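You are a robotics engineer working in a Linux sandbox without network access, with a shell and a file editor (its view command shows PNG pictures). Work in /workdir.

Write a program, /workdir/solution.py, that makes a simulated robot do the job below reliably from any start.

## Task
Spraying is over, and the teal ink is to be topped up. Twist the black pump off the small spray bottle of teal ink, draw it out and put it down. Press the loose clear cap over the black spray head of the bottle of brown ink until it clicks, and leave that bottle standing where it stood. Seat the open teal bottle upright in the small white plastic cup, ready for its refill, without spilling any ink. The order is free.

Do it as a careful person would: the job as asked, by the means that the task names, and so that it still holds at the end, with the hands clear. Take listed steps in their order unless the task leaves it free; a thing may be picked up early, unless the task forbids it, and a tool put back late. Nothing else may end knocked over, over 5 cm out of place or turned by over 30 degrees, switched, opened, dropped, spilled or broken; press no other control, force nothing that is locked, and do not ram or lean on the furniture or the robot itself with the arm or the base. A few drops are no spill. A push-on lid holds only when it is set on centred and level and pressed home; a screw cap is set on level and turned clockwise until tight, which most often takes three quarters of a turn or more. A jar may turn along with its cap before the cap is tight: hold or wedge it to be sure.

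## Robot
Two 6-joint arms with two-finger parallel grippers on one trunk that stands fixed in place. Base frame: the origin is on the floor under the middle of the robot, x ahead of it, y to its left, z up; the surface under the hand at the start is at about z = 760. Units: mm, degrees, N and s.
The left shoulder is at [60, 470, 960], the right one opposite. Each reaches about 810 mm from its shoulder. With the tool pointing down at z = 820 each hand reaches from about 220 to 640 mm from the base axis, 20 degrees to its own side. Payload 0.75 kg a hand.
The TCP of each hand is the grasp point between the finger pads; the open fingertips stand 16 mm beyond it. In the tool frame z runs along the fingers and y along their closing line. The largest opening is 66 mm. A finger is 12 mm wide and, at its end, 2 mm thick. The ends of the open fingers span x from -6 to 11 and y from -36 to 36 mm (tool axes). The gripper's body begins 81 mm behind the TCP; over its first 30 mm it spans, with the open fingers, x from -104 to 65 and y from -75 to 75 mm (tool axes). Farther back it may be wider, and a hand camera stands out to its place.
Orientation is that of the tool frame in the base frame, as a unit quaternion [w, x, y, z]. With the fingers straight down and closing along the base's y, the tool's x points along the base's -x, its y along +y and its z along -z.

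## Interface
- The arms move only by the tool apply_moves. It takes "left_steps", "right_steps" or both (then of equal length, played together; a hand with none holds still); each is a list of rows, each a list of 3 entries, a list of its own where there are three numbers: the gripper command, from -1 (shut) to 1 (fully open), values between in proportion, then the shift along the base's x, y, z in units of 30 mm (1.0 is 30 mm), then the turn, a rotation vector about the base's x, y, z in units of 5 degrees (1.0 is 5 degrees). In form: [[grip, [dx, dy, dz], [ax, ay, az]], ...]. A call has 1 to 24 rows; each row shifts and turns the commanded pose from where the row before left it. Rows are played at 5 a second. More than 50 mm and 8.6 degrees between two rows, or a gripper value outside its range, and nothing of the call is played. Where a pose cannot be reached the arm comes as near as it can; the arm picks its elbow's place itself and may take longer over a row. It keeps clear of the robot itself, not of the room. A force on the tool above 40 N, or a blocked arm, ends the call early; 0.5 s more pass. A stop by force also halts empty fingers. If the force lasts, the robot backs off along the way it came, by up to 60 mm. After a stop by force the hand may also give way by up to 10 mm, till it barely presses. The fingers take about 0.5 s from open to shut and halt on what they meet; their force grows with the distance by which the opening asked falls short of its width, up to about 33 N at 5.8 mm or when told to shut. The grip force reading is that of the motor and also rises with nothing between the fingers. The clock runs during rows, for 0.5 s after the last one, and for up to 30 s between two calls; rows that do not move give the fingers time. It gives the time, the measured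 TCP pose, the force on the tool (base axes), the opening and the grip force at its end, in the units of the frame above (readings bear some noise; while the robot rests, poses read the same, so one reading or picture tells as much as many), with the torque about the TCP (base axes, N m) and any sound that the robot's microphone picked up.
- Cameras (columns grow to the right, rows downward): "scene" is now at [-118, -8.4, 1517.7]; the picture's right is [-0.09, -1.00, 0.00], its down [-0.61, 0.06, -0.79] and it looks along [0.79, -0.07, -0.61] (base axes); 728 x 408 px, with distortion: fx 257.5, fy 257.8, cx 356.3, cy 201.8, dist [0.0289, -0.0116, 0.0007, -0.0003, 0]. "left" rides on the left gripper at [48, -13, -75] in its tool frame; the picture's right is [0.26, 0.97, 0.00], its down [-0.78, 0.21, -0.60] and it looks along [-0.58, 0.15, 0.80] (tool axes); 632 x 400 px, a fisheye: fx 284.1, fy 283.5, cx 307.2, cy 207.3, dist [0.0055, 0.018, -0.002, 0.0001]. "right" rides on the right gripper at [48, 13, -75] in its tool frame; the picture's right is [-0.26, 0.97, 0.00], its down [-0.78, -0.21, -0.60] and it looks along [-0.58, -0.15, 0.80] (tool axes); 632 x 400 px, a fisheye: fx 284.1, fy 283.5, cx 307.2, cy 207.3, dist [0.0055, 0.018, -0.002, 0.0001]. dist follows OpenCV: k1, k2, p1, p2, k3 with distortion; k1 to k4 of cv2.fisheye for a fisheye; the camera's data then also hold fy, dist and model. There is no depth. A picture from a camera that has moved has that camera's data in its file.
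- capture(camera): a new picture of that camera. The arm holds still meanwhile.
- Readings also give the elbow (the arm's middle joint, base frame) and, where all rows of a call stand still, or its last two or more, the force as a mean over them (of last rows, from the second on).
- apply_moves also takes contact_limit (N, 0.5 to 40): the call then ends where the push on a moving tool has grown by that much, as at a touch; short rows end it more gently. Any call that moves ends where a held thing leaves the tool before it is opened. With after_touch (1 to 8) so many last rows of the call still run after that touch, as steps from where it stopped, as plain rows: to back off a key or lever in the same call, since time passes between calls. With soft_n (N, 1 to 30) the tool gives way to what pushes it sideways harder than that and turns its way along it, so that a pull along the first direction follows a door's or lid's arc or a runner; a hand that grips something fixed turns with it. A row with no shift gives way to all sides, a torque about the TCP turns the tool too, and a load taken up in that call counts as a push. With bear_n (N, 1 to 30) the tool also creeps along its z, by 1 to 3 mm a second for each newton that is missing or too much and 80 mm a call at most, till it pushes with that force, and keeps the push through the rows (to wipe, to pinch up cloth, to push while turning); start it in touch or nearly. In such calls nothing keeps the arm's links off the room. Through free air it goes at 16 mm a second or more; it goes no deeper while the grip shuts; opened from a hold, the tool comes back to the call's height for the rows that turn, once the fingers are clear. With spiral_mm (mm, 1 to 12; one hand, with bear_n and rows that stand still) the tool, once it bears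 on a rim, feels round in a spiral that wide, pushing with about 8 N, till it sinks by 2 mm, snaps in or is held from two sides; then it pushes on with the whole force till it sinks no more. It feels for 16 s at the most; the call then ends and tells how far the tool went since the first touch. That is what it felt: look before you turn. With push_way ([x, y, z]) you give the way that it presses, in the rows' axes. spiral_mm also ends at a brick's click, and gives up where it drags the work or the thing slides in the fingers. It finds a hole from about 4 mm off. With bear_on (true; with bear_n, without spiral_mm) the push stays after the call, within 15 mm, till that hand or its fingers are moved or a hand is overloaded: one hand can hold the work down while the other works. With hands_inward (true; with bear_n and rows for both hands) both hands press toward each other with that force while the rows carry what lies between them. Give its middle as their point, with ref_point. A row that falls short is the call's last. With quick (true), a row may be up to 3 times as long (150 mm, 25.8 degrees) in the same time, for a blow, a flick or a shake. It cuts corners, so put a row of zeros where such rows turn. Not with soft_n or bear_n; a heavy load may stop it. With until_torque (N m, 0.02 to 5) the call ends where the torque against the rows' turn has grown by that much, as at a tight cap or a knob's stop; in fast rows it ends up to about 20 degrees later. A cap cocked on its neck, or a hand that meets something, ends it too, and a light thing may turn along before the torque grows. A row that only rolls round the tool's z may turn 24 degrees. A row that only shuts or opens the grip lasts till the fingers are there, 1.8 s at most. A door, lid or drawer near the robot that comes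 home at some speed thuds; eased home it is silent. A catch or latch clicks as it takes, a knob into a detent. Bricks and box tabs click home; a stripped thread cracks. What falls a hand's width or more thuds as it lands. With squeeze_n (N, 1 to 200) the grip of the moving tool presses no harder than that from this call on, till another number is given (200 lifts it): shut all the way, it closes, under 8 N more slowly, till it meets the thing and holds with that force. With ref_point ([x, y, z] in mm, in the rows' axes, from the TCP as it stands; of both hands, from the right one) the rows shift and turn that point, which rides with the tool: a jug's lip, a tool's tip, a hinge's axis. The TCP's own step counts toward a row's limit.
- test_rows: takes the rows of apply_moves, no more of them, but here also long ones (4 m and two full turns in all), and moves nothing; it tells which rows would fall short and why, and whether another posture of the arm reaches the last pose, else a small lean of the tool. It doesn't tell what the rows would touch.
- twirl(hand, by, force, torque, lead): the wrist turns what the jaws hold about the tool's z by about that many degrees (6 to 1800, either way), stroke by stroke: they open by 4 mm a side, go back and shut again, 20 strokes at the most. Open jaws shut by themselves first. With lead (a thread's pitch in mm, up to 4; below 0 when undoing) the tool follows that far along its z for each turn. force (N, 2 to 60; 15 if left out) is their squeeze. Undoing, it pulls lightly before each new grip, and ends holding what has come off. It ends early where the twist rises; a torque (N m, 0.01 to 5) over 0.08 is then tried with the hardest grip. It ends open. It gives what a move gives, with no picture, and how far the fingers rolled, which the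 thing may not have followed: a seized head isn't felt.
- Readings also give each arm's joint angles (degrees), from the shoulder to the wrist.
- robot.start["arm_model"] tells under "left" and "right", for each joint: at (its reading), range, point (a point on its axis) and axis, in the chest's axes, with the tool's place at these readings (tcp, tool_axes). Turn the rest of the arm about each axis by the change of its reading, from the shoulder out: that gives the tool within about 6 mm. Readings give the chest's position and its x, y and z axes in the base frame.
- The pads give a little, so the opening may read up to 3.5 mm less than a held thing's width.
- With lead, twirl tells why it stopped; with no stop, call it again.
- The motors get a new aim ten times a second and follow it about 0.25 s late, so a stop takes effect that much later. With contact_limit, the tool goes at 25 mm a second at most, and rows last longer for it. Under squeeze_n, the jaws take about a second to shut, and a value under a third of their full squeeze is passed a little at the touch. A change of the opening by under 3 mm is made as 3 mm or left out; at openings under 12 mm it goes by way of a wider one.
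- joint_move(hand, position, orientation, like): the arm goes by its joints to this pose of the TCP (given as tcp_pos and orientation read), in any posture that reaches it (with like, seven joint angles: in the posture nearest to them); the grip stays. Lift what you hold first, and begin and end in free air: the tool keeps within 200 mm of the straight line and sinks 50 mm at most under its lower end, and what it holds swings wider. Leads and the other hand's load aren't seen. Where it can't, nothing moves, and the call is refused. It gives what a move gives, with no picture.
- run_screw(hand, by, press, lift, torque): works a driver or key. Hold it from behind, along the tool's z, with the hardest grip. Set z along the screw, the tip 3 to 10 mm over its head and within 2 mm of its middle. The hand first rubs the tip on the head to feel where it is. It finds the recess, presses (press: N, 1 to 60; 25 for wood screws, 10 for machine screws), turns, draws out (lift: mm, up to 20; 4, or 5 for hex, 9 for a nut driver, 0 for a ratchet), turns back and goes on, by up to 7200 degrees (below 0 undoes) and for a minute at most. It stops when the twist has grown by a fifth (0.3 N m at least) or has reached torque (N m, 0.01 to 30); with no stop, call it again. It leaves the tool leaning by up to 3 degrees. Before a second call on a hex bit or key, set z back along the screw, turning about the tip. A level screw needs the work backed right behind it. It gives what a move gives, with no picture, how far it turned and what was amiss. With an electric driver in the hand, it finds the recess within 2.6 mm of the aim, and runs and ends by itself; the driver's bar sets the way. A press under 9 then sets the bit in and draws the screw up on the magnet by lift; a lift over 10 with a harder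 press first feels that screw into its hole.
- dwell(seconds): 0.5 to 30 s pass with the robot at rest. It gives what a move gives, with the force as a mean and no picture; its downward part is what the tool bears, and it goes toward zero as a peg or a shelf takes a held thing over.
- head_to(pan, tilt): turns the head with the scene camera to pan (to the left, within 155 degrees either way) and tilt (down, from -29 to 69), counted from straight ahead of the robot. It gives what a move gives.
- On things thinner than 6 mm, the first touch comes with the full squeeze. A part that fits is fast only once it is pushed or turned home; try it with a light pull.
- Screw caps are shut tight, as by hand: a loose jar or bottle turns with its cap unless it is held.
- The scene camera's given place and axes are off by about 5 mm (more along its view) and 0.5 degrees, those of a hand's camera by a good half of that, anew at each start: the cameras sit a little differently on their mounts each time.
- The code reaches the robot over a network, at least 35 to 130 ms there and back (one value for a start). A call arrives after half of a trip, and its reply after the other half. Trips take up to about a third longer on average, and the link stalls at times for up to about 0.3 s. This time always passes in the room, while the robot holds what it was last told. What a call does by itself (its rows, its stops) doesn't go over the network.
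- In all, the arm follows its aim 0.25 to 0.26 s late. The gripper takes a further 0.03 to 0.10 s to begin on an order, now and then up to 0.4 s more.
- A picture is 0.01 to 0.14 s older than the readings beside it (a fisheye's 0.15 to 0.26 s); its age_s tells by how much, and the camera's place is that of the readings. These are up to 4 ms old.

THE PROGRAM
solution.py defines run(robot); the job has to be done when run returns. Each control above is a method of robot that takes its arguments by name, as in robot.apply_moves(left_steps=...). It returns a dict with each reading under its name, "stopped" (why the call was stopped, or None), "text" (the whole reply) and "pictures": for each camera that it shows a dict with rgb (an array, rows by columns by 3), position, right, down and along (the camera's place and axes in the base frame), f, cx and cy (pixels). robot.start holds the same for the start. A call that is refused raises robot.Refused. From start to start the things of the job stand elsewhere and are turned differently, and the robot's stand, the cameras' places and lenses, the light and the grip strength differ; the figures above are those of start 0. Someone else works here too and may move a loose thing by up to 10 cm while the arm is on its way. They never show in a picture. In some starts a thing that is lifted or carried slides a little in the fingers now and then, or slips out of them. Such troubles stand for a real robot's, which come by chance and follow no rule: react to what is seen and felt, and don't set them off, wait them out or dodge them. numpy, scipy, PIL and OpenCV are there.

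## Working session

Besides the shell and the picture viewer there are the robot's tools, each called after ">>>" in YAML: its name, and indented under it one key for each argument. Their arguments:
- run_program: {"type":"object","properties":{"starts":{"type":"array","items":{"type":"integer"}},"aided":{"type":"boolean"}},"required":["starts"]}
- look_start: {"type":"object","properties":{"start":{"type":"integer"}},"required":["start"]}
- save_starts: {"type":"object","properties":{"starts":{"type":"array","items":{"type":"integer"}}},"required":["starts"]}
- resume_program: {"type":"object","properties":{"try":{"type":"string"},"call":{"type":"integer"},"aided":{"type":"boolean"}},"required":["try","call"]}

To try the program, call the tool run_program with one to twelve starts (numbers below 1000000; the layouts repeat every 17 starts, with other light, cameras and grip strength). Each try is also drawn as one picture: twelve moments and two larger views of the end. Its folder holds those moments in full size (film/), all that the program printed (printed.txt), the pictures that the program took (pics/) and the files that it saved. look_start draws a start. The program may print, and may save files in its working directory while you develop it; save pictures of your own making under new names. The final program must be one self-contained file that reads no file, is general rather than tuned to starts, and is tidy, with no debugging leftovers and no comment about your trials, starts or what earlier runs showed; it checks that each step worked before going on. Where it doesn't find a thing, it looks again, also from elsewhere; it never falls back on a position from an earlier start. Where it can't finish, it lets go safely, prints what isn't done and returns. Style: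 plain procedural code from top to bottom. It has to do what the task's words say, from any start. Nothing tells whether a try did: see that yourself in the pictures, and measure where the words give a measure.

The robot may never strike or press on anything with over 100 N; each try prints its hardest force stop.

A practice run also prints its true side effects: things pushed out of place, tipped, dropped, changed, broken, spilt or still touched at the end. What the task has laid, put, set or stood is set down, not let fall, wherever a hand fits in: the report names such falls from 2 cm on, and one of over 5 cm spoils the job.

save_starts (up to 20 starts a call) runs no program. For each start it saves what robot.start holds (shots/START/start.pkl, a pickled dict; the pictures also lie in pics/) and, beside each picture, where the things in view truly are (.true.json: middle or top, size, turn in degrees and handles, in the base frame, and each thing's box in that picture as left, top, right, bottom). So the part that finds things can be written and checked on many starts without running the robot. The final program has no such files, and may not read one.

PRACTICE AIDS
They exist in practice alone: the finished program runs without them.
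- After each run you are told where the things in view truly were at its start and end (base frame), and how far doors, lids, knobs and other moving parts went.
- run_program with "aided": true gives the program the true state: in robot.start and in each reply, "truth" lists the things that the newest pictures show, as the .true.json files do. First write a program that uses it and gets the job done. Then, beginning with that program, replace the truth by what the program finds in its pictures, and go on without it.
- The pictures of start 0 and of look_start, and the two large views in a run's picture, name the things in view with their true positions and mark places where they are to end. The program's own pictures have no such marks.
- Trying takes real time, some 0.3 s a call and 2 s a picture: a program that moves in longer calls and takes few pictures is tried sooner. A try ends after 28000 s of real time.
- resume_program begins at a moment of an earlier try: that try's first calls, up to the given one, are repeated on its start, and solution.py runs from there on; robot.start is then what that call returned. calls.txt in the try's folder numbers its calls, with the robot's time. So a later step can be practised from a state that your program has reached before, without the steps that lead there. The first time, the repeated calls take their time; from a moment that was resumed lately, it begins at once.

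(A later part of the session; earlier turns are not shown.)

>>> run_program:
  starts: [205,204,6,210,211]
  aided: true

```text
start 205: the program ran to its end; ended at 504 s after 444 calls; force stops 0; side effects: none; picture: runs/035_start205/film.png
truly, at the start (base frame, mm): teal ink mister middle [470.0, -100.0, 797.0], turned -90.0 degrees; brown ink mister pump collar middle [470.0, 50.0, 806.0], turned -90.0 degrees; mixing cup top [487.0, 138.0, 764.0], turned 95.0 degrees; teal ink mister spray head middle [470.0, -100.0, 859.0], slid to -0.0 (shut 0.0, open 5.0); teal ink mister clear overcap middle [470.0, -100.0, 856.0], turned -90.0 degrees; teal ink mister pump collar middle [470.0, -100.0, 806.0], turned -90.0 degrees; brown ink mister spray head middle [470.0, 50.0, 859.0], slid to -0.0 (shut 0.0, open 5.0); brown ink mister clear overcap middle [380.0, 150.0, 775.0], turned -90.0 degrees; mixing cup middle [487.0, 138.0, 788.0], turned 95.0 degrees; brown ink mister middle [470.0, 50.0, 797.0], turned -90.0 degrees; felt wax dauber middle [600.0, -330.0, 793.0], turned -90.0 degrees; filigree diamond ornament middle [701.0, 203.0, 763.0], turned -90.0 degrees; paper violet middle [608.0, 492.0, 789.0], turned -90.0 degrees; keyhole ornament middle [718.0, 235.0, 763.0], turned -90.0 degrees
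truly, at the end (base frame, mm): teal ink mister middle [491.0, 136.0, 801.0], turned -36.0 degrees; brown ink mister pump collar middle [470.0, 50.0, 806.0], turned -90.0 degrees; mixing cup top [488.0, 137.0, 764.0], turned 95.0 degrees; teal ink mister spray head middle [398.0, 269.0, 773.0], slid to -0.0 (shut 0.0, open 5.0); teal ink mister clear overcap middle [396.0, 267.0, 773.0], turned 135.0 degrees; teal ink mister pump collar middle [364.0, 230.0, 775.0], turned 135.0 degrees; mixing cup middle [488.0, 137.0, 788.0], turned 95.0 degrees; felt wax dauber middle [600.0, -330.0, 793.0], turned -90.0 degrees; brown ink mister spray head middle [470.0, 50.0, 859.0], slid to -0.0 (shut 0.0, open 5.0); brown ink mister clear overcap middle [470.0, 50.0, 856.0], turned -78.0 degrees; paper violet middle [608.0, 492.0, 789.0], turned -90.0 degrees
truly, parts that move: teal ink mister spray head slides from 0 (shut) to 5 (open) mm: -0 at the start, -0 to -0 on the way, -0 at the end; brown ink mister spray head slides from 0 (shut) to 5 (open) mm: -0 at the start, -0 to -0 on the way, -0 at the end
[149 #134] over [ 0.46 -0.19 99.57]
[177 #165]   TEXT apply_moves ['heard: snap']
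[496 #438] seated [0.09 1.56 4.  ] 1.2176547442188588
The job is done.
cpu 38.992136744

start 204: the program ran to its end; ended at 461 s after 392 calls; force stops 0; side effects: none; picture: runs/035_start204/film.png
truly, at the start (base frame, mm): teal ink mister middle [420.0, -150.0, 797.0], turned -90.0 degrees; brown ink mister pump collar middle [420.0, 0.0, 806.0], turned -90.0 degrees; mixing cup top [433.0, 231.0, 764.0], turned 154.0 degrees; teal ink mister spray head middle [420.0, -150.0, 859.0], slid to -0.0 (shut 0.0, open 5.0); teal ink mister clear overcap middle [420.0, -150.0, 856.0], turned -90.0 degrees; teal ink mister pump collar middle [420.0, -150.0, 806.0], turned -90.0 degrees; brown ink mister spray head middle [420.0, 0.0, 859.0], slid to -0.0 (shut 0.0, open 5.0); brown ink mister clear overcap middle [330.0, 100.0, 775.0], turned -90.0 degrees; brown ink mister middle [420.0, 0.0, 797.0], turned -90.0 degrees; mixing cup middle [433.0, 231.0, 788.0], turned 154.0 degrees; felt wax dauber middle [550.0, -380.0, 793.0], turned -90.0 degrees
truly, at the end (base frame, mm): teal ink mister middle [436.0, 230.0, 801.0], turned -26.0 degrees; brown ink mister pump collar middle [420.0, 0.0, 806.0], turned -90.0 degrees; mixing cup top [435.0, 230.0, 764.0], turned 154.0 degrees; teal ink mister pump collar middle [327.0, 291.0, 775.0], turned 132.0 degrees; teal ink mister clear overcap middle [355.0, 331.0, 773.0], turned 132.0 degrees; teal ink mister spray head middle [357.0, 334.0, 773.0], slid to -0.0 (shut 0.0, open 5.0); mixing cup middle [435.0, 230.0, 788.0], turned 154.0 degrees; felt wax dauber middle [550.0, -380.0, 793.0], turned -90.0 degrees; paper violet middle [558.0, 442.0, 789.0], turned -90.0 degrees; brown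 ink mister spray head middle [420.0, 0.0, 859.0], slid to -0.0 (shut 0.0, open 5.0); paper violet middle [556.0, 498.0, 789.0], turned -90.0 degrees
truly, parts that move: teal ink mister spray head slides from 0 (shut) to 5 (open) mm: -0 at the start, -0 to -0 on the way, -0 at the end; brown ink mister spray head slides from 0 (shut) to 5 (open) mm: -0 at the start, -0 to -0 on the way, -0 at the end
[135 #114] over [ 0.48  0.03 97.56]
[155 #136]   TEXT apply_moves ['heard: snap']
[456 #388] seated [-0.86 -0.01  4.  ] 1.1270623573096938
The job is done.
cpu 38.301814124

start 6: the program ran to its end; ended at 529 s after 457 calls; force stops 0; side effects: none; picture: runs/035_start6/film.png
truly, at the start (base frame, mm): teal ink mister middle [686.0, 474.0, 797.0], turned -45.0 degrees; brown ink mister pump collar middle [580.0, 580.0, 806.0], turned -45.0 degrees; mixing cup top [387.0, 762.0, 764.0], turned -15.0 degrees; brown ink mister spray head middle [580.0, 580.0, 859.0], slid to -0.0 (shut 0.0, open 5.0); brown ink mister clear overcap middle [445.0, 587.0, 775.0], turned -45.0 degrees; brown ink mister middle [580.0, 580.0, 797.0], turned -45.0 degrees; teal ink mister spray head middle [686.0, 474.0, 859.0], slid to -0.0 (shut 0.0, open 5.0); teal ink mister clear overcap middle [686.0, 474.0, 856.0], turned -45.0 degrees; teal ink mister pump collar middle [686.0, 474.0, 806.0], turned -45.0 degrees; mixing cup middle [387.0, 762.0, 788.0], turned -15.0 degrees
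truly, at the end (base frame, mm): teal ink mister middle [391.0, 765.0, 801.0], turned 6.0 degrees; brown ink mister pump collar middle [580.0, 580.0, 806.0], turned -45.0 degrees; mixing cup top [388.0, 763.0, 764.0], turned -15.0 degrees; mixing cup middle [388.0, 763.0, 788.0], turned -15.0 degrees
truly, parts that move: brown ink mister spray head slides from 0 (shut) to 5 (open) mm: -0 at the start, -0 to -0 on the way, -0 at the end; teal ink mister spray head slides from 0 (shut) to 5 (open) mm: -0 at the start, -0 to -0 on the way, -0 at the end
[149 #137] over [ 1.    0.2  98.51]
[186 #178]   TEXT apply_moves ['heard: snap']
[524 #453] seated [1.28 0.04 4.  ] 1.311767264346585
The job is done.
cpu 31.282875812

start 210: the program ran to its end; ended at 483 s after 400 calls; force stops 0; side effects: none; picture: runs/035_start210/film.png
truly, at the start (base frame, mm): teal ink mister middle [686.0, 474.0, 797.0], turned -45.0 degrees; brown ink mister pump collar middle [580.0, 580.0, 806.0], turned -45.0 degrees; mixing cup top [387.0, 762.0, 764.0], turned -15.0 degrees; brown ink mister clear overcap middle [445.0, 587.0, 775.0], turned -45.0 degrees; brown ink mister spray head middle [580.0, 580.0, 859.0], slid to -0.0 (shut 0.0, open 5.0); brown ink mister middle [580.0, 580.0, 797.0], turned -45.0 degrees; teal ink mister spray head middle [686.0, 474.0, 859.0], slid to -0.0 (shut 0.0, open 5.0); teal ink mister clear overcap middle [686.0, 474.0, 856.0], turned -45.0 degrees; teal ink mister pump collar middle [686.0, 474.0, 806.0], turned -45.0 degrees
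truly, at the end (base frame, mm): teal ink mister middle [391.0, 766.0, 801.0], turned 14.0 degrees; brown ink mister pump collar middle [580.0, 580.0, 806.0], turned -45.0 degrees; mixing cup top [388.0, 762.0, 764.0], turned -15.0 degrees; mixing cup middle [388.0, 762.0, 788.0], turned -15.0 degrees
truly, parts that move: brown ink mister spray head slides from 0 (shut) to 5 (open) mm: -0 at the start, -0 to -0 on the way, -0 at the end; teal ink mister spray head slides from 0 (shut) to 5 (open) mm: -0 at the start, -0 to -0 on the way, -0 at the end
[142 #130] over [ 0.43  0.09 96.38]
[167 #156]   TEXT apply_moves ['heard: snap']
[477 #396] seated [1.78 2.   4.  ] 0.9873680214566122
The job is done.
cpu 31.088582687

start 211: the program ran to its end; ended at 447 s after 373 calls; force stops 0; side effects: none; picture: runs/035_start211/film.png
truly, at the start (base frame, mm): teal ink mister middle [420.0, -150.0, 797.0], turned -90.0 degrees; brown ink mister pump collar middle [420.0, 0.0, 806.0], turned -90.0 degrees; mixing cup top [398.0, 204.0, 764.0], turned 55.0 degrees; teal ink mister spray head middle [420.0, -150.0, 859.0], slid to -0.0 (shut 0.0, open 5.0); teal ink mister clear overcap middle [420.0, -150.0, 856.0], turned -90.0 degrees; teal ink mister pump collar middle [420.0, -150.0, 806.0], turned -90.0 degrees; brown ink mister spray head middle [420.0, 0.0, 859.0], slid to -0.0 (shut 0.0, open 5.0); brown ink mister clear overcap middle [330.0, 100.0, 775.0], turned -90.0 degrees; mixing cup middle [398.0, 204.0, 788.0], turned 55.0 degrees; brown ink mister middle [420.0, 0.0, 797.0], turned -90.0 degrees; felt wax dauber middle [550.0, -380.0, 793.0], turned -90.0 degrees; filigree diamond ornament middle [651.0, 153.0, 763.0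], turned -90.0 degrees; keyhole ornament middle [668.0, 185.0, 763.0], turned -90.0 degrees; paint-stained paper sheet middle [684.0, 180.0, 762.0], its own corners [[532.0, 280.0, 761.0], [540.0, 70.0, 761.0], [828.0, 86.0, 778.0], [829.0, 290.0, 765.0]], 100% lying open; acanthus leaf ornament middle [682.0, 222.0, 764.0], turned -90.0 degrees; paper violet middle [558.0, 442.0, 789.0], turned -90.0 degrees
truly, at the end (base frame, mm): teal ink mister middle [399.0, 204.0, 801.0], turned -29.0 degrees; brown ink mister pump collar middle [421.0, 0.0, 806.0], turned -91.0 degrees; mixing cup top [399.0, 203.0, 764.0], turned 55.0 degrees; teal ink mister pump collar middle [325.0, 292.0, 775.0], turned 135.0 degrees; teal ink mister clear overcap middle [351.0, 334.0, 773.0], turned 135.0 degrees; teal ink mister spray head middle [353.0, 336.0, 773.0], slid to -0.0 (shut 0.0, open 5.0); mixing cup middle [399.0, 203.0, 788.0], turned 55.0 degrees; felt wax dauber middle [550.0, -380.0, 793.0], turned -90.0 degrees; paper violet middle [558.0, 442.0, 789.0], turned -90.0 degrees; brown ink mister spray head middle [421.0, 0.0, 859.0], slid to -0.0 (shut 0.0, open 5.0); brown ink mister clear overcap middle [421.0, 0.0, 856.0], turned -89.0 degrees; paper violet middle [556.0, 498.0, 789.0], turned -90.0 degrees
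truly, parts that move: teal ink mister spray head slides from 0 (shut) to 5 (open) mm: -0 at the start, -0 to -0 on the way, -0 at the end; brown ink mister spray head slides from 0 (shut) to 5 (open) mm: -0 at the start, -0 to -0 on the way, -0 at the end
[132 #112] over [-0.13  0.03 97.24]
[156 #137]   TEXT apply_moves ['heard: snap']
[441 #369] seated [-2.09  0.73  4.  ] 1.0950836755971372
The job is done.
cpu 38.150252421
```

```bash
cd /workdir && cat dev/final.py && python3 dev/final.py /tmp/tidy.py && wc /tmp/tidy.py && awk 'length>120{print FILENAME": "FNR": "length}' /tmp/tidy.py
```

```text
# build the tidy solution.py: the sources without the development hooks
import ast, glob, re, sys
src=''.join(open(f).read() for f in sorted(glob.glob('/workdir/src/*.py')))
src=src.replace('''def run(robot, first=0):
    if not first: begin(robot)
    done = first
''','''def run(robot):
    begin(robot)
    done = 0
''')
lines=src.split('\n'); cuts=[]
for n in ast.walk(ast.parse(src)):
    if isinstance(n,ast.Expr) and isinstance(n.value,ast.Call) and getattr(n.value.func,'id','') in ('DEBUG','DEBUG2','TT','show','checkpoint'):
        assert n.lineno==n.end_lineno
        cuts.append((n.lineno-1,n.col_offset,n.end_col_offset))
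for i,a,b in sorted(cuts,reverse=True):
    lines[i]=lines[i][:a]+'\0'+lines[i][b:]
out=[]
for l in lines:
    if '\0' in l:
        l=re.sub(r'; \0','',l); l=re.sub(r'\0; ','',l)
        if l.strip()=='\0': continue
        assert '\0' not in l,l
    out.append(l)
text='\n'.join(out).rstrip('\n')+'\n'
ast.parse(text)
open(sys.argv[1] if len(sys.argv)>1 else '/workdir/solution.py','w').write(text)
print(len(out),'lines; longest',max(map(len,out)))
1599 lines; longest 128
 1598  9410 73442 /tmp/tidy.py
/tmp/tidy.py: 659: 125
/tmp/tidy.py: 708: 121
/tmp/tidy.py: 912: 124
/tmp/tidy.py: 1018: 122
/tmp/tidy.py: 1269: 128
/tmp/tidy.py: 1291: 123
```

```bash
cd /workdir && sed -n 1,420p /tmp/tidy.py
```

```text
"""Cap the brown ink mister, take the pump off the teal one and seat it in the white cup.

The joints read some degrees off, so the program first calibrates both arms and all
cameras on the print of the table. From then on it plans in true base coordinates,
measures each thing again just before it touches it, and looks at what the fingers hold.
Units are mm, degrees, N and s.
"""
import itertools

import cv2
import numpy as np
from scipy.optimize import least_squares
from scipy.spatial.transform import Rotation

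TABLE = 760.0
UP = np.array([0.0, 0.0, 1.0])
HANDS = ("left", "right")
OTHER = {"left": "right", "right": "left"}
SIDE = {"left": 1.0, "right": -1.0}
SHOULDER = {"left": np.array([60.0, 470.0, 960.0]), "right": np.array([60.0, -470.0, 960.0])}
PLATFORM_FRONT, PLATFORM_TOP = 182.0, 835.0

JOINTS = [0, 1, 3, 4, 5, 6]
STIFFNESS = np.array([4.0, 3.7, 8.0, 8.0, 8.0, 8.0])  # N m for each degree
WRIST_TO_TCP = 200.0
FULL_OPENING = 66.0
FINGERTIP = np.array([8.6, 33.0, 15.5])

# Radius and height that each thing takes up on the table.
BULK = {"teal": (15, 112), "brown": (15, 112), "cap": (12, 31), "cup": (31, 55), "pump": (60, 27),
        "body": (15, 77)}
# Height of the grasp from above on each thing, and its width there. "body" is the open teal bottle.
GRASP = {"cap": 22.0, "teal": 83.0, "body": 61.0}
WIDTH = {"cap": 23.5, "teal": 26.0, "pump": 26.0, "body": 28.0}
SIDE_GRASP, SIDE_DEPTH = 22.0, 7.0
COLLAR_MIDDLE, SEAT_TOP, HEAD_TOP, CUP_FLOOR = 73.0, 88.0, 105.0, 4.0
HEAD_OUTLINE = 0.9  # by so much the outline of the spray head makes it seem farther off
GRASP_OPENING, DRAW, CREEP_FORCE, RIGHTING_TILT = 52.0, 95.0, 2.0, 42.0

state = {}


class Failure(Exception):
    """A step could not be done."""


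# ---------------------------------------------------------------- geometry and arm model

def unit(v):
    return v / (np.linalg.norm(v, axis=-1, keepdims=True) + 1e-12)


def turn(rotvec):
    """Rotation matrix of a rotation vector in degrees."""
    return cv2.Rodrigues(np.radians(np.asarray(rotvec, float)))[0]


def turn_between(start, end):
    return np.degrees(Rotation.from_matrix(end @ start.T).as_rotvec())


def angle_between(a, b):
    return np.degrees(np.arccos(np.clip(unit(a) @ unit(b), -1, 1)))


def square_up(axes):
    u, _, v = np.linalg.svd(axes)
    return u @ v


def on_table(point):
    return np.r_[point[:2], TABLE]


def bearing(hand, point):
    return np.degrees(np.arctan2(point[1] - SHOULDER[hand][1], point[0] - SHOULDER[hand][0]))


def tool_axes(yaw, tilt=0.0, roll=0.0):
    """Fingers down, leaned by tilt toward the direction yaw, and rolled about themselves."""
    return turn([0, 0, yaw]) @ turn([0, -tilt, 0]) @ np.diag([-1.0, 1.0, -1.0]) @ turn([0, 0, roll])


def forward(hand, q):
    """Tool position, tool axes and Jacobian (per radian) for six joint angles."""
    model = state["model"][hand]
    axes, shift, directions, points = np.eye(3), np.array([0.0, 0.0, SHOULDER[hand][2]]), [], []
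    for axis, point, change in zip(model["axis"], model["point"], q - model["at"]):
        directions.append(axes @ axis)
        points.append(axes @ point + shift)
        step = turn(axis * change)
        shift = shift + axes @ (point - step @ point)
        axes = axes @ step
    position = axes @ model["tcp"] + shift
    jacobian = np.vstack([np.cross(directions, position - np.array(points)).T, np.array(directions).T])
    return position, axes @ model["axes"], jacobian


def true_pose(hand, q):
    return forward(hand, q + state["offset"][hand])[:2]


def inverse(hand, position, axes, q):
    """Motor angles near q that truly put the tool at this pose, or None."""
    q = np.array(q, float)
    weight = np.array([1, 1, 1, 200, 200, 200.0])
    for _ in range(40):
        now, now_axes, jacobian = forward(hand, q + state["offset"][hand])
        error = np.r_[position - now, np.radians(turn_between(now_axes, axes))] * weight
        if np.linalg.norm(error) < 0.03:
            return q
        jacobian = jacobian * weight[:, None]
        step = np.degrees(np.linalg.solve(jacobian.T @ jacobian + 4 * np.eye(6), jacobian.T @ error))
        q += step * min(1.0, 25 / np.abs(step).max())
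    return None


# ---------------------------------------------------------------- readings and motion

def begin(robot):
    state.clear()
    state.update(robot=robot, reply=robot.start, model={}, offset={}, command={}, grip={}, mount={},
                 camera_fix={name: np.zeros(6) for name in HANDS + ("scene",)}, things={}, held={},
                 heard="", undone=[])
    for hand in HANDS:
        given = robot.start["arm_model"][hand]
        state["model"][hand] = {
            "axis": unit(np.array(given["axis"], float)[JOINTS]), "point": np.array(given["point"], float)[JOINTS],
            "at": np.array(given["at"], float)[JOINTS], "range": np.array(given["range"], float)[JOINTS],
            "tcp": np.array(given["tcp"], float), "axes": square_up(np.array(given["tool_axes"], float).T)}
        state["offset"][hand] = np.zeros(6)
        state["grip"][hand] = 1.0
        state["command"][hand] = angles(hand)
        position, axes, _ = forward(hand, angles(hand))
        place, view_axes = given_place(robot.start["pictures"][hand])
        state["mount"][hand] = (axes.T @ (place - position), axes.T @ view_axes)


def call(control, **arguments):
    reply = getattr(state["robot"], control)(**arguments)
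    if "left_tcp_pos" in reply:
        state["reply"] = reply
    state["heard"] += "".join(line for line in reply["text"].splitlines() if line.startswith("heard"))
    return reply


def angles(hand):
    """Motor angles, refined by the finer reading of the tool's position."""
    q = np.array(state["reply"][hand + "_joint angles"], float)[JOINTS]
    position, _, jacobian = forward(hand, q)
    jacobian = np.radians(jacobian[:3])
    error = np.array(state["reply"][hand + "_tcp_pos"]) - position
    return q + jacobian.T @ np.linalg.solve(jacobian @ jacobian.T + 25 * np.eye(3), error)


def pose(hand):
    return true_pose(hand, angles(hand))


def opening(hand):
    return float(state["reply"][hand + "_grip_width"])


def friction(hand, q):
    """By how much a command has to lead each joint to drag it backward and forward."""
    position, axes, _ = forward(hand, q)
    reach = np.linalg.norm((position - WRIST_TO_TCP * axes[:, 2] - SHOULDER[hand])[:2]) / 1000
    return np.array([[-0.16, -0.19 - 5.0 * reach, -0.78, -0.25, -0.25, -0.3],
                     [0.16, 0.7 - 1.9 * reach, 0.0, 0.25, 0.25, 0.3]])


def travel(hand, q):
    """Swing the arm by its joints through free air."""
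    if q is None:
        raise Failure("the %s arm has no posture for its next pose" % hand)
    position, axes, _ = forward(hand, q)
    x, y, z, w = Rotation.from_matrix(axes).as_quat()
    reply = call("joint_move", hand=hand, position=position.tolist(), orientation=[w, x, y, z],
                 like=np.insert(q, 2, 0.0).tolist())
    state["command"][hand] = q
    check_stop(hand, reply)


def check_stop(hand, reply):
    if reply["stopped"]:
        state["command"][hand] = angles(hand) + friction(hand, angles(hand)).mean(0)
        raise Failure("the %s hand was stopped: %s" % (hand, reply["stopped"]))


def play(hand, commands, **options):
    """Send commanded joint angles, one set a row. Returns the last reply."""
    position, axes, _ = forward(hand, state["command"][hand])
    rows = []
    for q in commands:
        goal, goal_axes, _ = forward(hand, q)
        shift, rotation = goal - position, turn_between(axes, goal_axes)
        parts = int(max(np.linalg.norm(shift) / 48, np.linalg.norm(rotation) / 8.4)) + 1
        rows += [[state["grip"][hand], (shift / parts / 30).tolist(), (rotation / parts / 5).tolist()]] * parts
        position, axes = goal, goal_axes
    state["command"][hand] = commands[-1]
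    for first in range(0, len(rows), 24):
        reply = call("apply_moves", **{hand + "_steps": rows[first:first + 24]}, **options)
        check_stop(hand, reply)
    return reply


def relax(hand):
    """Put the command in the middle of the friction, where the joints neither push nor creep."""
    q = angles(hand)
    play(hand, [q + friction(hand, q).mean(0)])


def follow(hand, path, force=None):
    """Follow motor angles, leading each joint through its friction and bearing down with a force."""
    last = angles(hand)
    back, ahead = friction(hand, last)
    share = np.clip((state["command"][hand] - last - back) / (ahead - back), 0, 1) if force is None else np.full(6, 0.5)
    commands = []
    for q in path:
        back, ahead = friction(hand, q)
        share = np.clip(share + 5 * (q - last), 0, 1)
        push = 0.0
        if force is not None:
            share[1] = 1.0
            push = -forward(hand, q)[2][2] / 1000 * force / STIFFNESS
        commands.append(q + back + share * (ahead - back) + push)
        last = q
    play(hand, commands)


def line(hand, position, axes, step=15.0, start=None):
    """Motor angles along the straight line from where the tool is to a pose, easing out at the end."""
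    q = angles(hand) if start is None else start
    origin, origin_axes = true_pose(hand, q)
    rotation = turn_between(origin_axes, axes)
    count = int(1.5 * max(np.linalg.norm(position - origin) / step, np.linalg.norm(rotation) / 6)) + 1
    path = []
    for part in (1 - np.cos(np.pi * np.arange(1, count + 1) / count)) / 2:
        q = inverse(hand, origin + part * (position - origin), turn(part * rotation) @ origin_axes, q)
        if q is None:
            raise Failure("the %s hand cannot reach %s" % (hand, np.round(position)))
        path.append(q)
    return path


def nudge(hand, change):
    """Move the joints by small angles; those that are not to move are kept well inside their friction."""
    q, command = angles(hand), state["command"][hand]
    back, ahead = friction(hand, q)
    margin = 0.08 * (ahead - back)
    still = np.clip(command, q + back + 2 * margin, q + ahead - 2 * margin)
    play(hand, [np.select([change > 0.015, change < -0.015], [np.maximum(command, q + ahead - margin) + change,
                                                            np.minimum(command, q + back + margin) + change], still)])


def settle(hand, goal, within):
    """Nudge the joints until the tool rests within so many mm of where these angles put it."""
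    position, axes = true_pose(hand, goal)
    for _ in range(10):
        q = angles(hand)
        now, now_axes, jacobian = forward(hand, q + state["offset"][hand])
        miss, lean = position - now, np.linalg.norm(turn_between(now_axes, axes))
        if np.linalg.norm(miss * [1, 1, 0.6]) < within and lean < max(1.0, within):
            break
        if q[1] - state["command"][hand][1] < -friction(hand, q)[1, 1] - 1.0:
            relax(hand)
            raise Failure("the %s hand has met something on its way down" % hand)
        aim = np.where(np.abs(goal - q) > [0, 0, 0, 0.6, 0.6, 0.6], goal, q)
        aim[:3] += np.degrees(np.linalg.solve(jacobian[:3, :3], position - true_pose(hand, aim)[0]))
        nudge(hand, 0.75 * (aim - q))


def move(hand, position, axes=None, step=15.0, within=None):
    """Take the tool straight to a true pose; step is the way per row."""
    path = line(hand, np.asarray(position, float), pose(hand)[1] if axes is None else axes, step)
    follow(hand, path)
    if within:
        settle(hand, path[-1], within)
    relax(hand)


def set_grip(hand, width, squeeze=200):
    """Open to a width, or with width 0 shut with this force. Returns the opening reached."""
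    state["grip"][hand] = float(np.clip(2 * width / FULL_OPENING - 1, -1, 1))
    rows = [[state["grip"][hand], [0, 0, 0], [0, 0, 0]]] * (2 if width else 4)
    check_stop(hand, call("apply_moves", **{hand + "_steps": rows}, squeeze_n=squeeze))
    return opening(hand)


# ---------------------------------------------------------------- cameras

def given_place(picture):
    axes = np.stack([picture["right"], picture["down"], picture["along"]], 1)
    return np.array(picture["position"], float), square_up(axes)


def colours(view):
    return np.asarray(view["picture"]["rgb"], np.float32)


def look(camera):
    """A picture with the arm at rest, and all that is needed to tell where it was taken."""
    view = {"camera": camera}
    if camera != "scene":
        call("dwell", seconds=0.6)
        view["q"], view["opening"] = angles(camera), opening(camera)
    view["picture"] = call("capture", camera=camera)["pictures"][camera]
    view["grey"] = colours(view).mean(2)
    view["place"] = camera_place(view, state["offset"], state["camera_fix"])
    return view


def mounted(place, axes, fix):
    return place + axes @ fix[:3], axes @ turn(fix[3:])


def camera_place(view, offsets, fixes):
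    """True position and axes of a view's camera under a calibration."""
    camera = view["camera"]
    if camera == "scene":
        return mounted(*given_place(view["picture"]), fixes[camera])
    position, axes, _ = forward(camera, view["q"] + offsets[camera])
    place, view_axes = mounted(*state["mount"][camera], fixes[camera])
    return position + axes @ place, axes @ view_axes


def project(view, points, place=None):
    """Pixels (column, row) of points in the base frame."""
    position, axes = place or view["place"]
    picture = view["picture"]
    x, y, z = np.moveaxis((points - position) @ axes, -1, 0)
    k = picture["dist"]
    if picture["model"] == "fisheye":
        radius = np.hypot(x, y) + 1e-9
        theta = np.arctan2(radius, z)
        t = theta ** 2
        scale = theta * (1 + t * (k[0] + t * (k[1] + t * (k[2] + t * k[3])))) / radius
        u, v = x * scale, y * scale
    else:
        a, b = x / np.maximum(z, 1e-3), y / np.maximum(z, 1e-3)
        t = np.minimum(a * a + b * b, 3.5)
        scale = 1 + t * (k[0] + t * (k[1] + t * k[4]))
        u = a * scale + 2 * k[2] * a * b + k[3] * (t + 2 * a * a)
        v = b * scale + k[2] * (t + 2 * b * b) + 2 * k[3] * a * b
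    return np.stack([picture["f"] * u + picture["cx"] - 0.5, picture["fy"] * v + picture["cy"] - 0.5], -1)


def sample(image, pixels):
    """Interpolated image values at pixels of any shape; 0 outside the image."""
    flat = np.clip(pixels, -9, 9999).reshape(-1, 2).astype(np.float32)
    count = len(flat)
    flat = np.resize(flat, (-(-count // 1024), 1024, 2))
    values = cv2.remap(image, flat, None, cv2.INTER_LINEAR)
    return values.reshape((-1,) + image.shape[2:])[:count].reshape(pixels.shape[:-1] + image.shape[2:])


def table_grid(centre, half, step, height=TABLE):
    ticks = np.arange(-half, half + step / 2, step)
    x, y = np.meshgrid(centre[0] + ticks, centre[1] + ticks, indexing="ij")
    return np.stack([x, y, np.full_like(x, height)], -1)


# ---------------------------------------------------------------- calibration

PRINT_HEIGHT = TABLE + 2.0
# Postures for the survey: bearing from the work's, then the other joints.
SURVEY = [(0, -2, 88, 0, 85, 0), (14, 22, 66, -25, 80, 45), (-14, 24, 64, 25, 85, -45), (0, 27, 73, 0, 50, 0),
          (12, 5, 104, -35, 50, 50), (-12, 8, 100, 35, 50, -50), (0, 30, 42, 0, 105, 0), (0, 14, 92, 0, 78, 0),
          (15, -8, 104, 0, 106, 0), (-15, -4, 112, 0, 92, 0)]


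def table_features(view, centre):
    """Features of the picture as laid flat on the table: their rays, places and descriptors."""
    step = 1.3
    grid = table_grid(centre, 520, step, PRINT_HEIGHT)
    pixels = project(view, grid)
    position, axes = view["place"]
    dark = cv2.morphologyEx((view["grey"] < 0.42 * np.percentile(view["grey"], 75)).astype(np.uint8),
                            cv2.MORPH_OPEN, np.ones((9, 9)))
    clear = 1.0 - cv2.dilate(dark, np.ones((7, 7))).astype(np.float32)
    mask = (sample(clear, pixels) > 0.99) & (unit(grid - position)[..., 2] < -0.27)
    flat = sample(view["grey"], pixels).astype(np.uint8)
    keys, descriptors = cv2.SIFT_create(900, contrastThreshold=0.03).detectAndCompute(flat, mask.astype(np.uint8))
    places = grid[0, 0] + step * np.array([(key.pt[1] - 0.25, key.pt[0] - 0.25, 0) for key in keys]).reshape(-1, 3)
    return unit((places - position) @ axes), places[:, :2], descriptors


def table_matches(views, centre, gate):
    """Rows of (first view, second view, ray in the first, ray in the second) for shared features."""
    features = [table_features(view, centre) for view in views]
    found = []
    for i, j in itertools.combinations(range(len(views)), 2):
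        (rays_a, places_a, words_a), (rays_b, places_b, words_b) = features[i], features[j]
        if min(len(rays_a), len(rays_b)) < 10:
            continue
        pairs = np.array([(m.queryIdx, m.trainIdx) for m, n in cv2.BFMatcher().knnMatch(words_a, words_b, k=2)
                          if m.distance < 0.8 * n.distance], int).reshape(-1, 2)
        pairs = pairs[np.linalg.norm(places_a[pairs[:, 0]] - places_b[pairs[:, 1]], axis=1) < gate]
        if len(pairs) < 9:
            continue
        fitted, fits = cv2.findHomography(places_a[pairs[:, 0]], places_b[pairs[:, 1]], cv2.RANSAC, 2.5)
        if fitted is None or fits.sum() < 9:
            continue
        pairs = pairs[fits.ravel() > 0]
        found += [np.r_[i, j, rays_a[a], rays_b[b]] for a, b in pairs[::len(pairs) // 30 + 1]]
    return np.array(found).reshape(-1, 8)


def fingertip_pixels(views):
    """Where the two open fingertips show, from views of one hand with changing backgrounds."""
    grey = np.percentile([view["grey"] for view in views], 60, axis=0).astype(np.float32)
    tips = []
    for side in (-1, 1):
        tip = FINGERTIP * [1, side, 1]
        near, behind = project(views[0], np.array([tip, tip + [-2, 3 * side, -10]]), state["mount"][views[0]["camera"]])
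        way = unit(near - behind)
        ticks = np.arange(-26, 26, 0.2)
        pixels = near + np.stack(np.meshgrid(ticks, ticks), -1)
        patch = sample(grey, pixels)
        finger = patch < (0.6 * np.percentile(patch, 4) + 0.4 * np.percentile(patch, 70))
```

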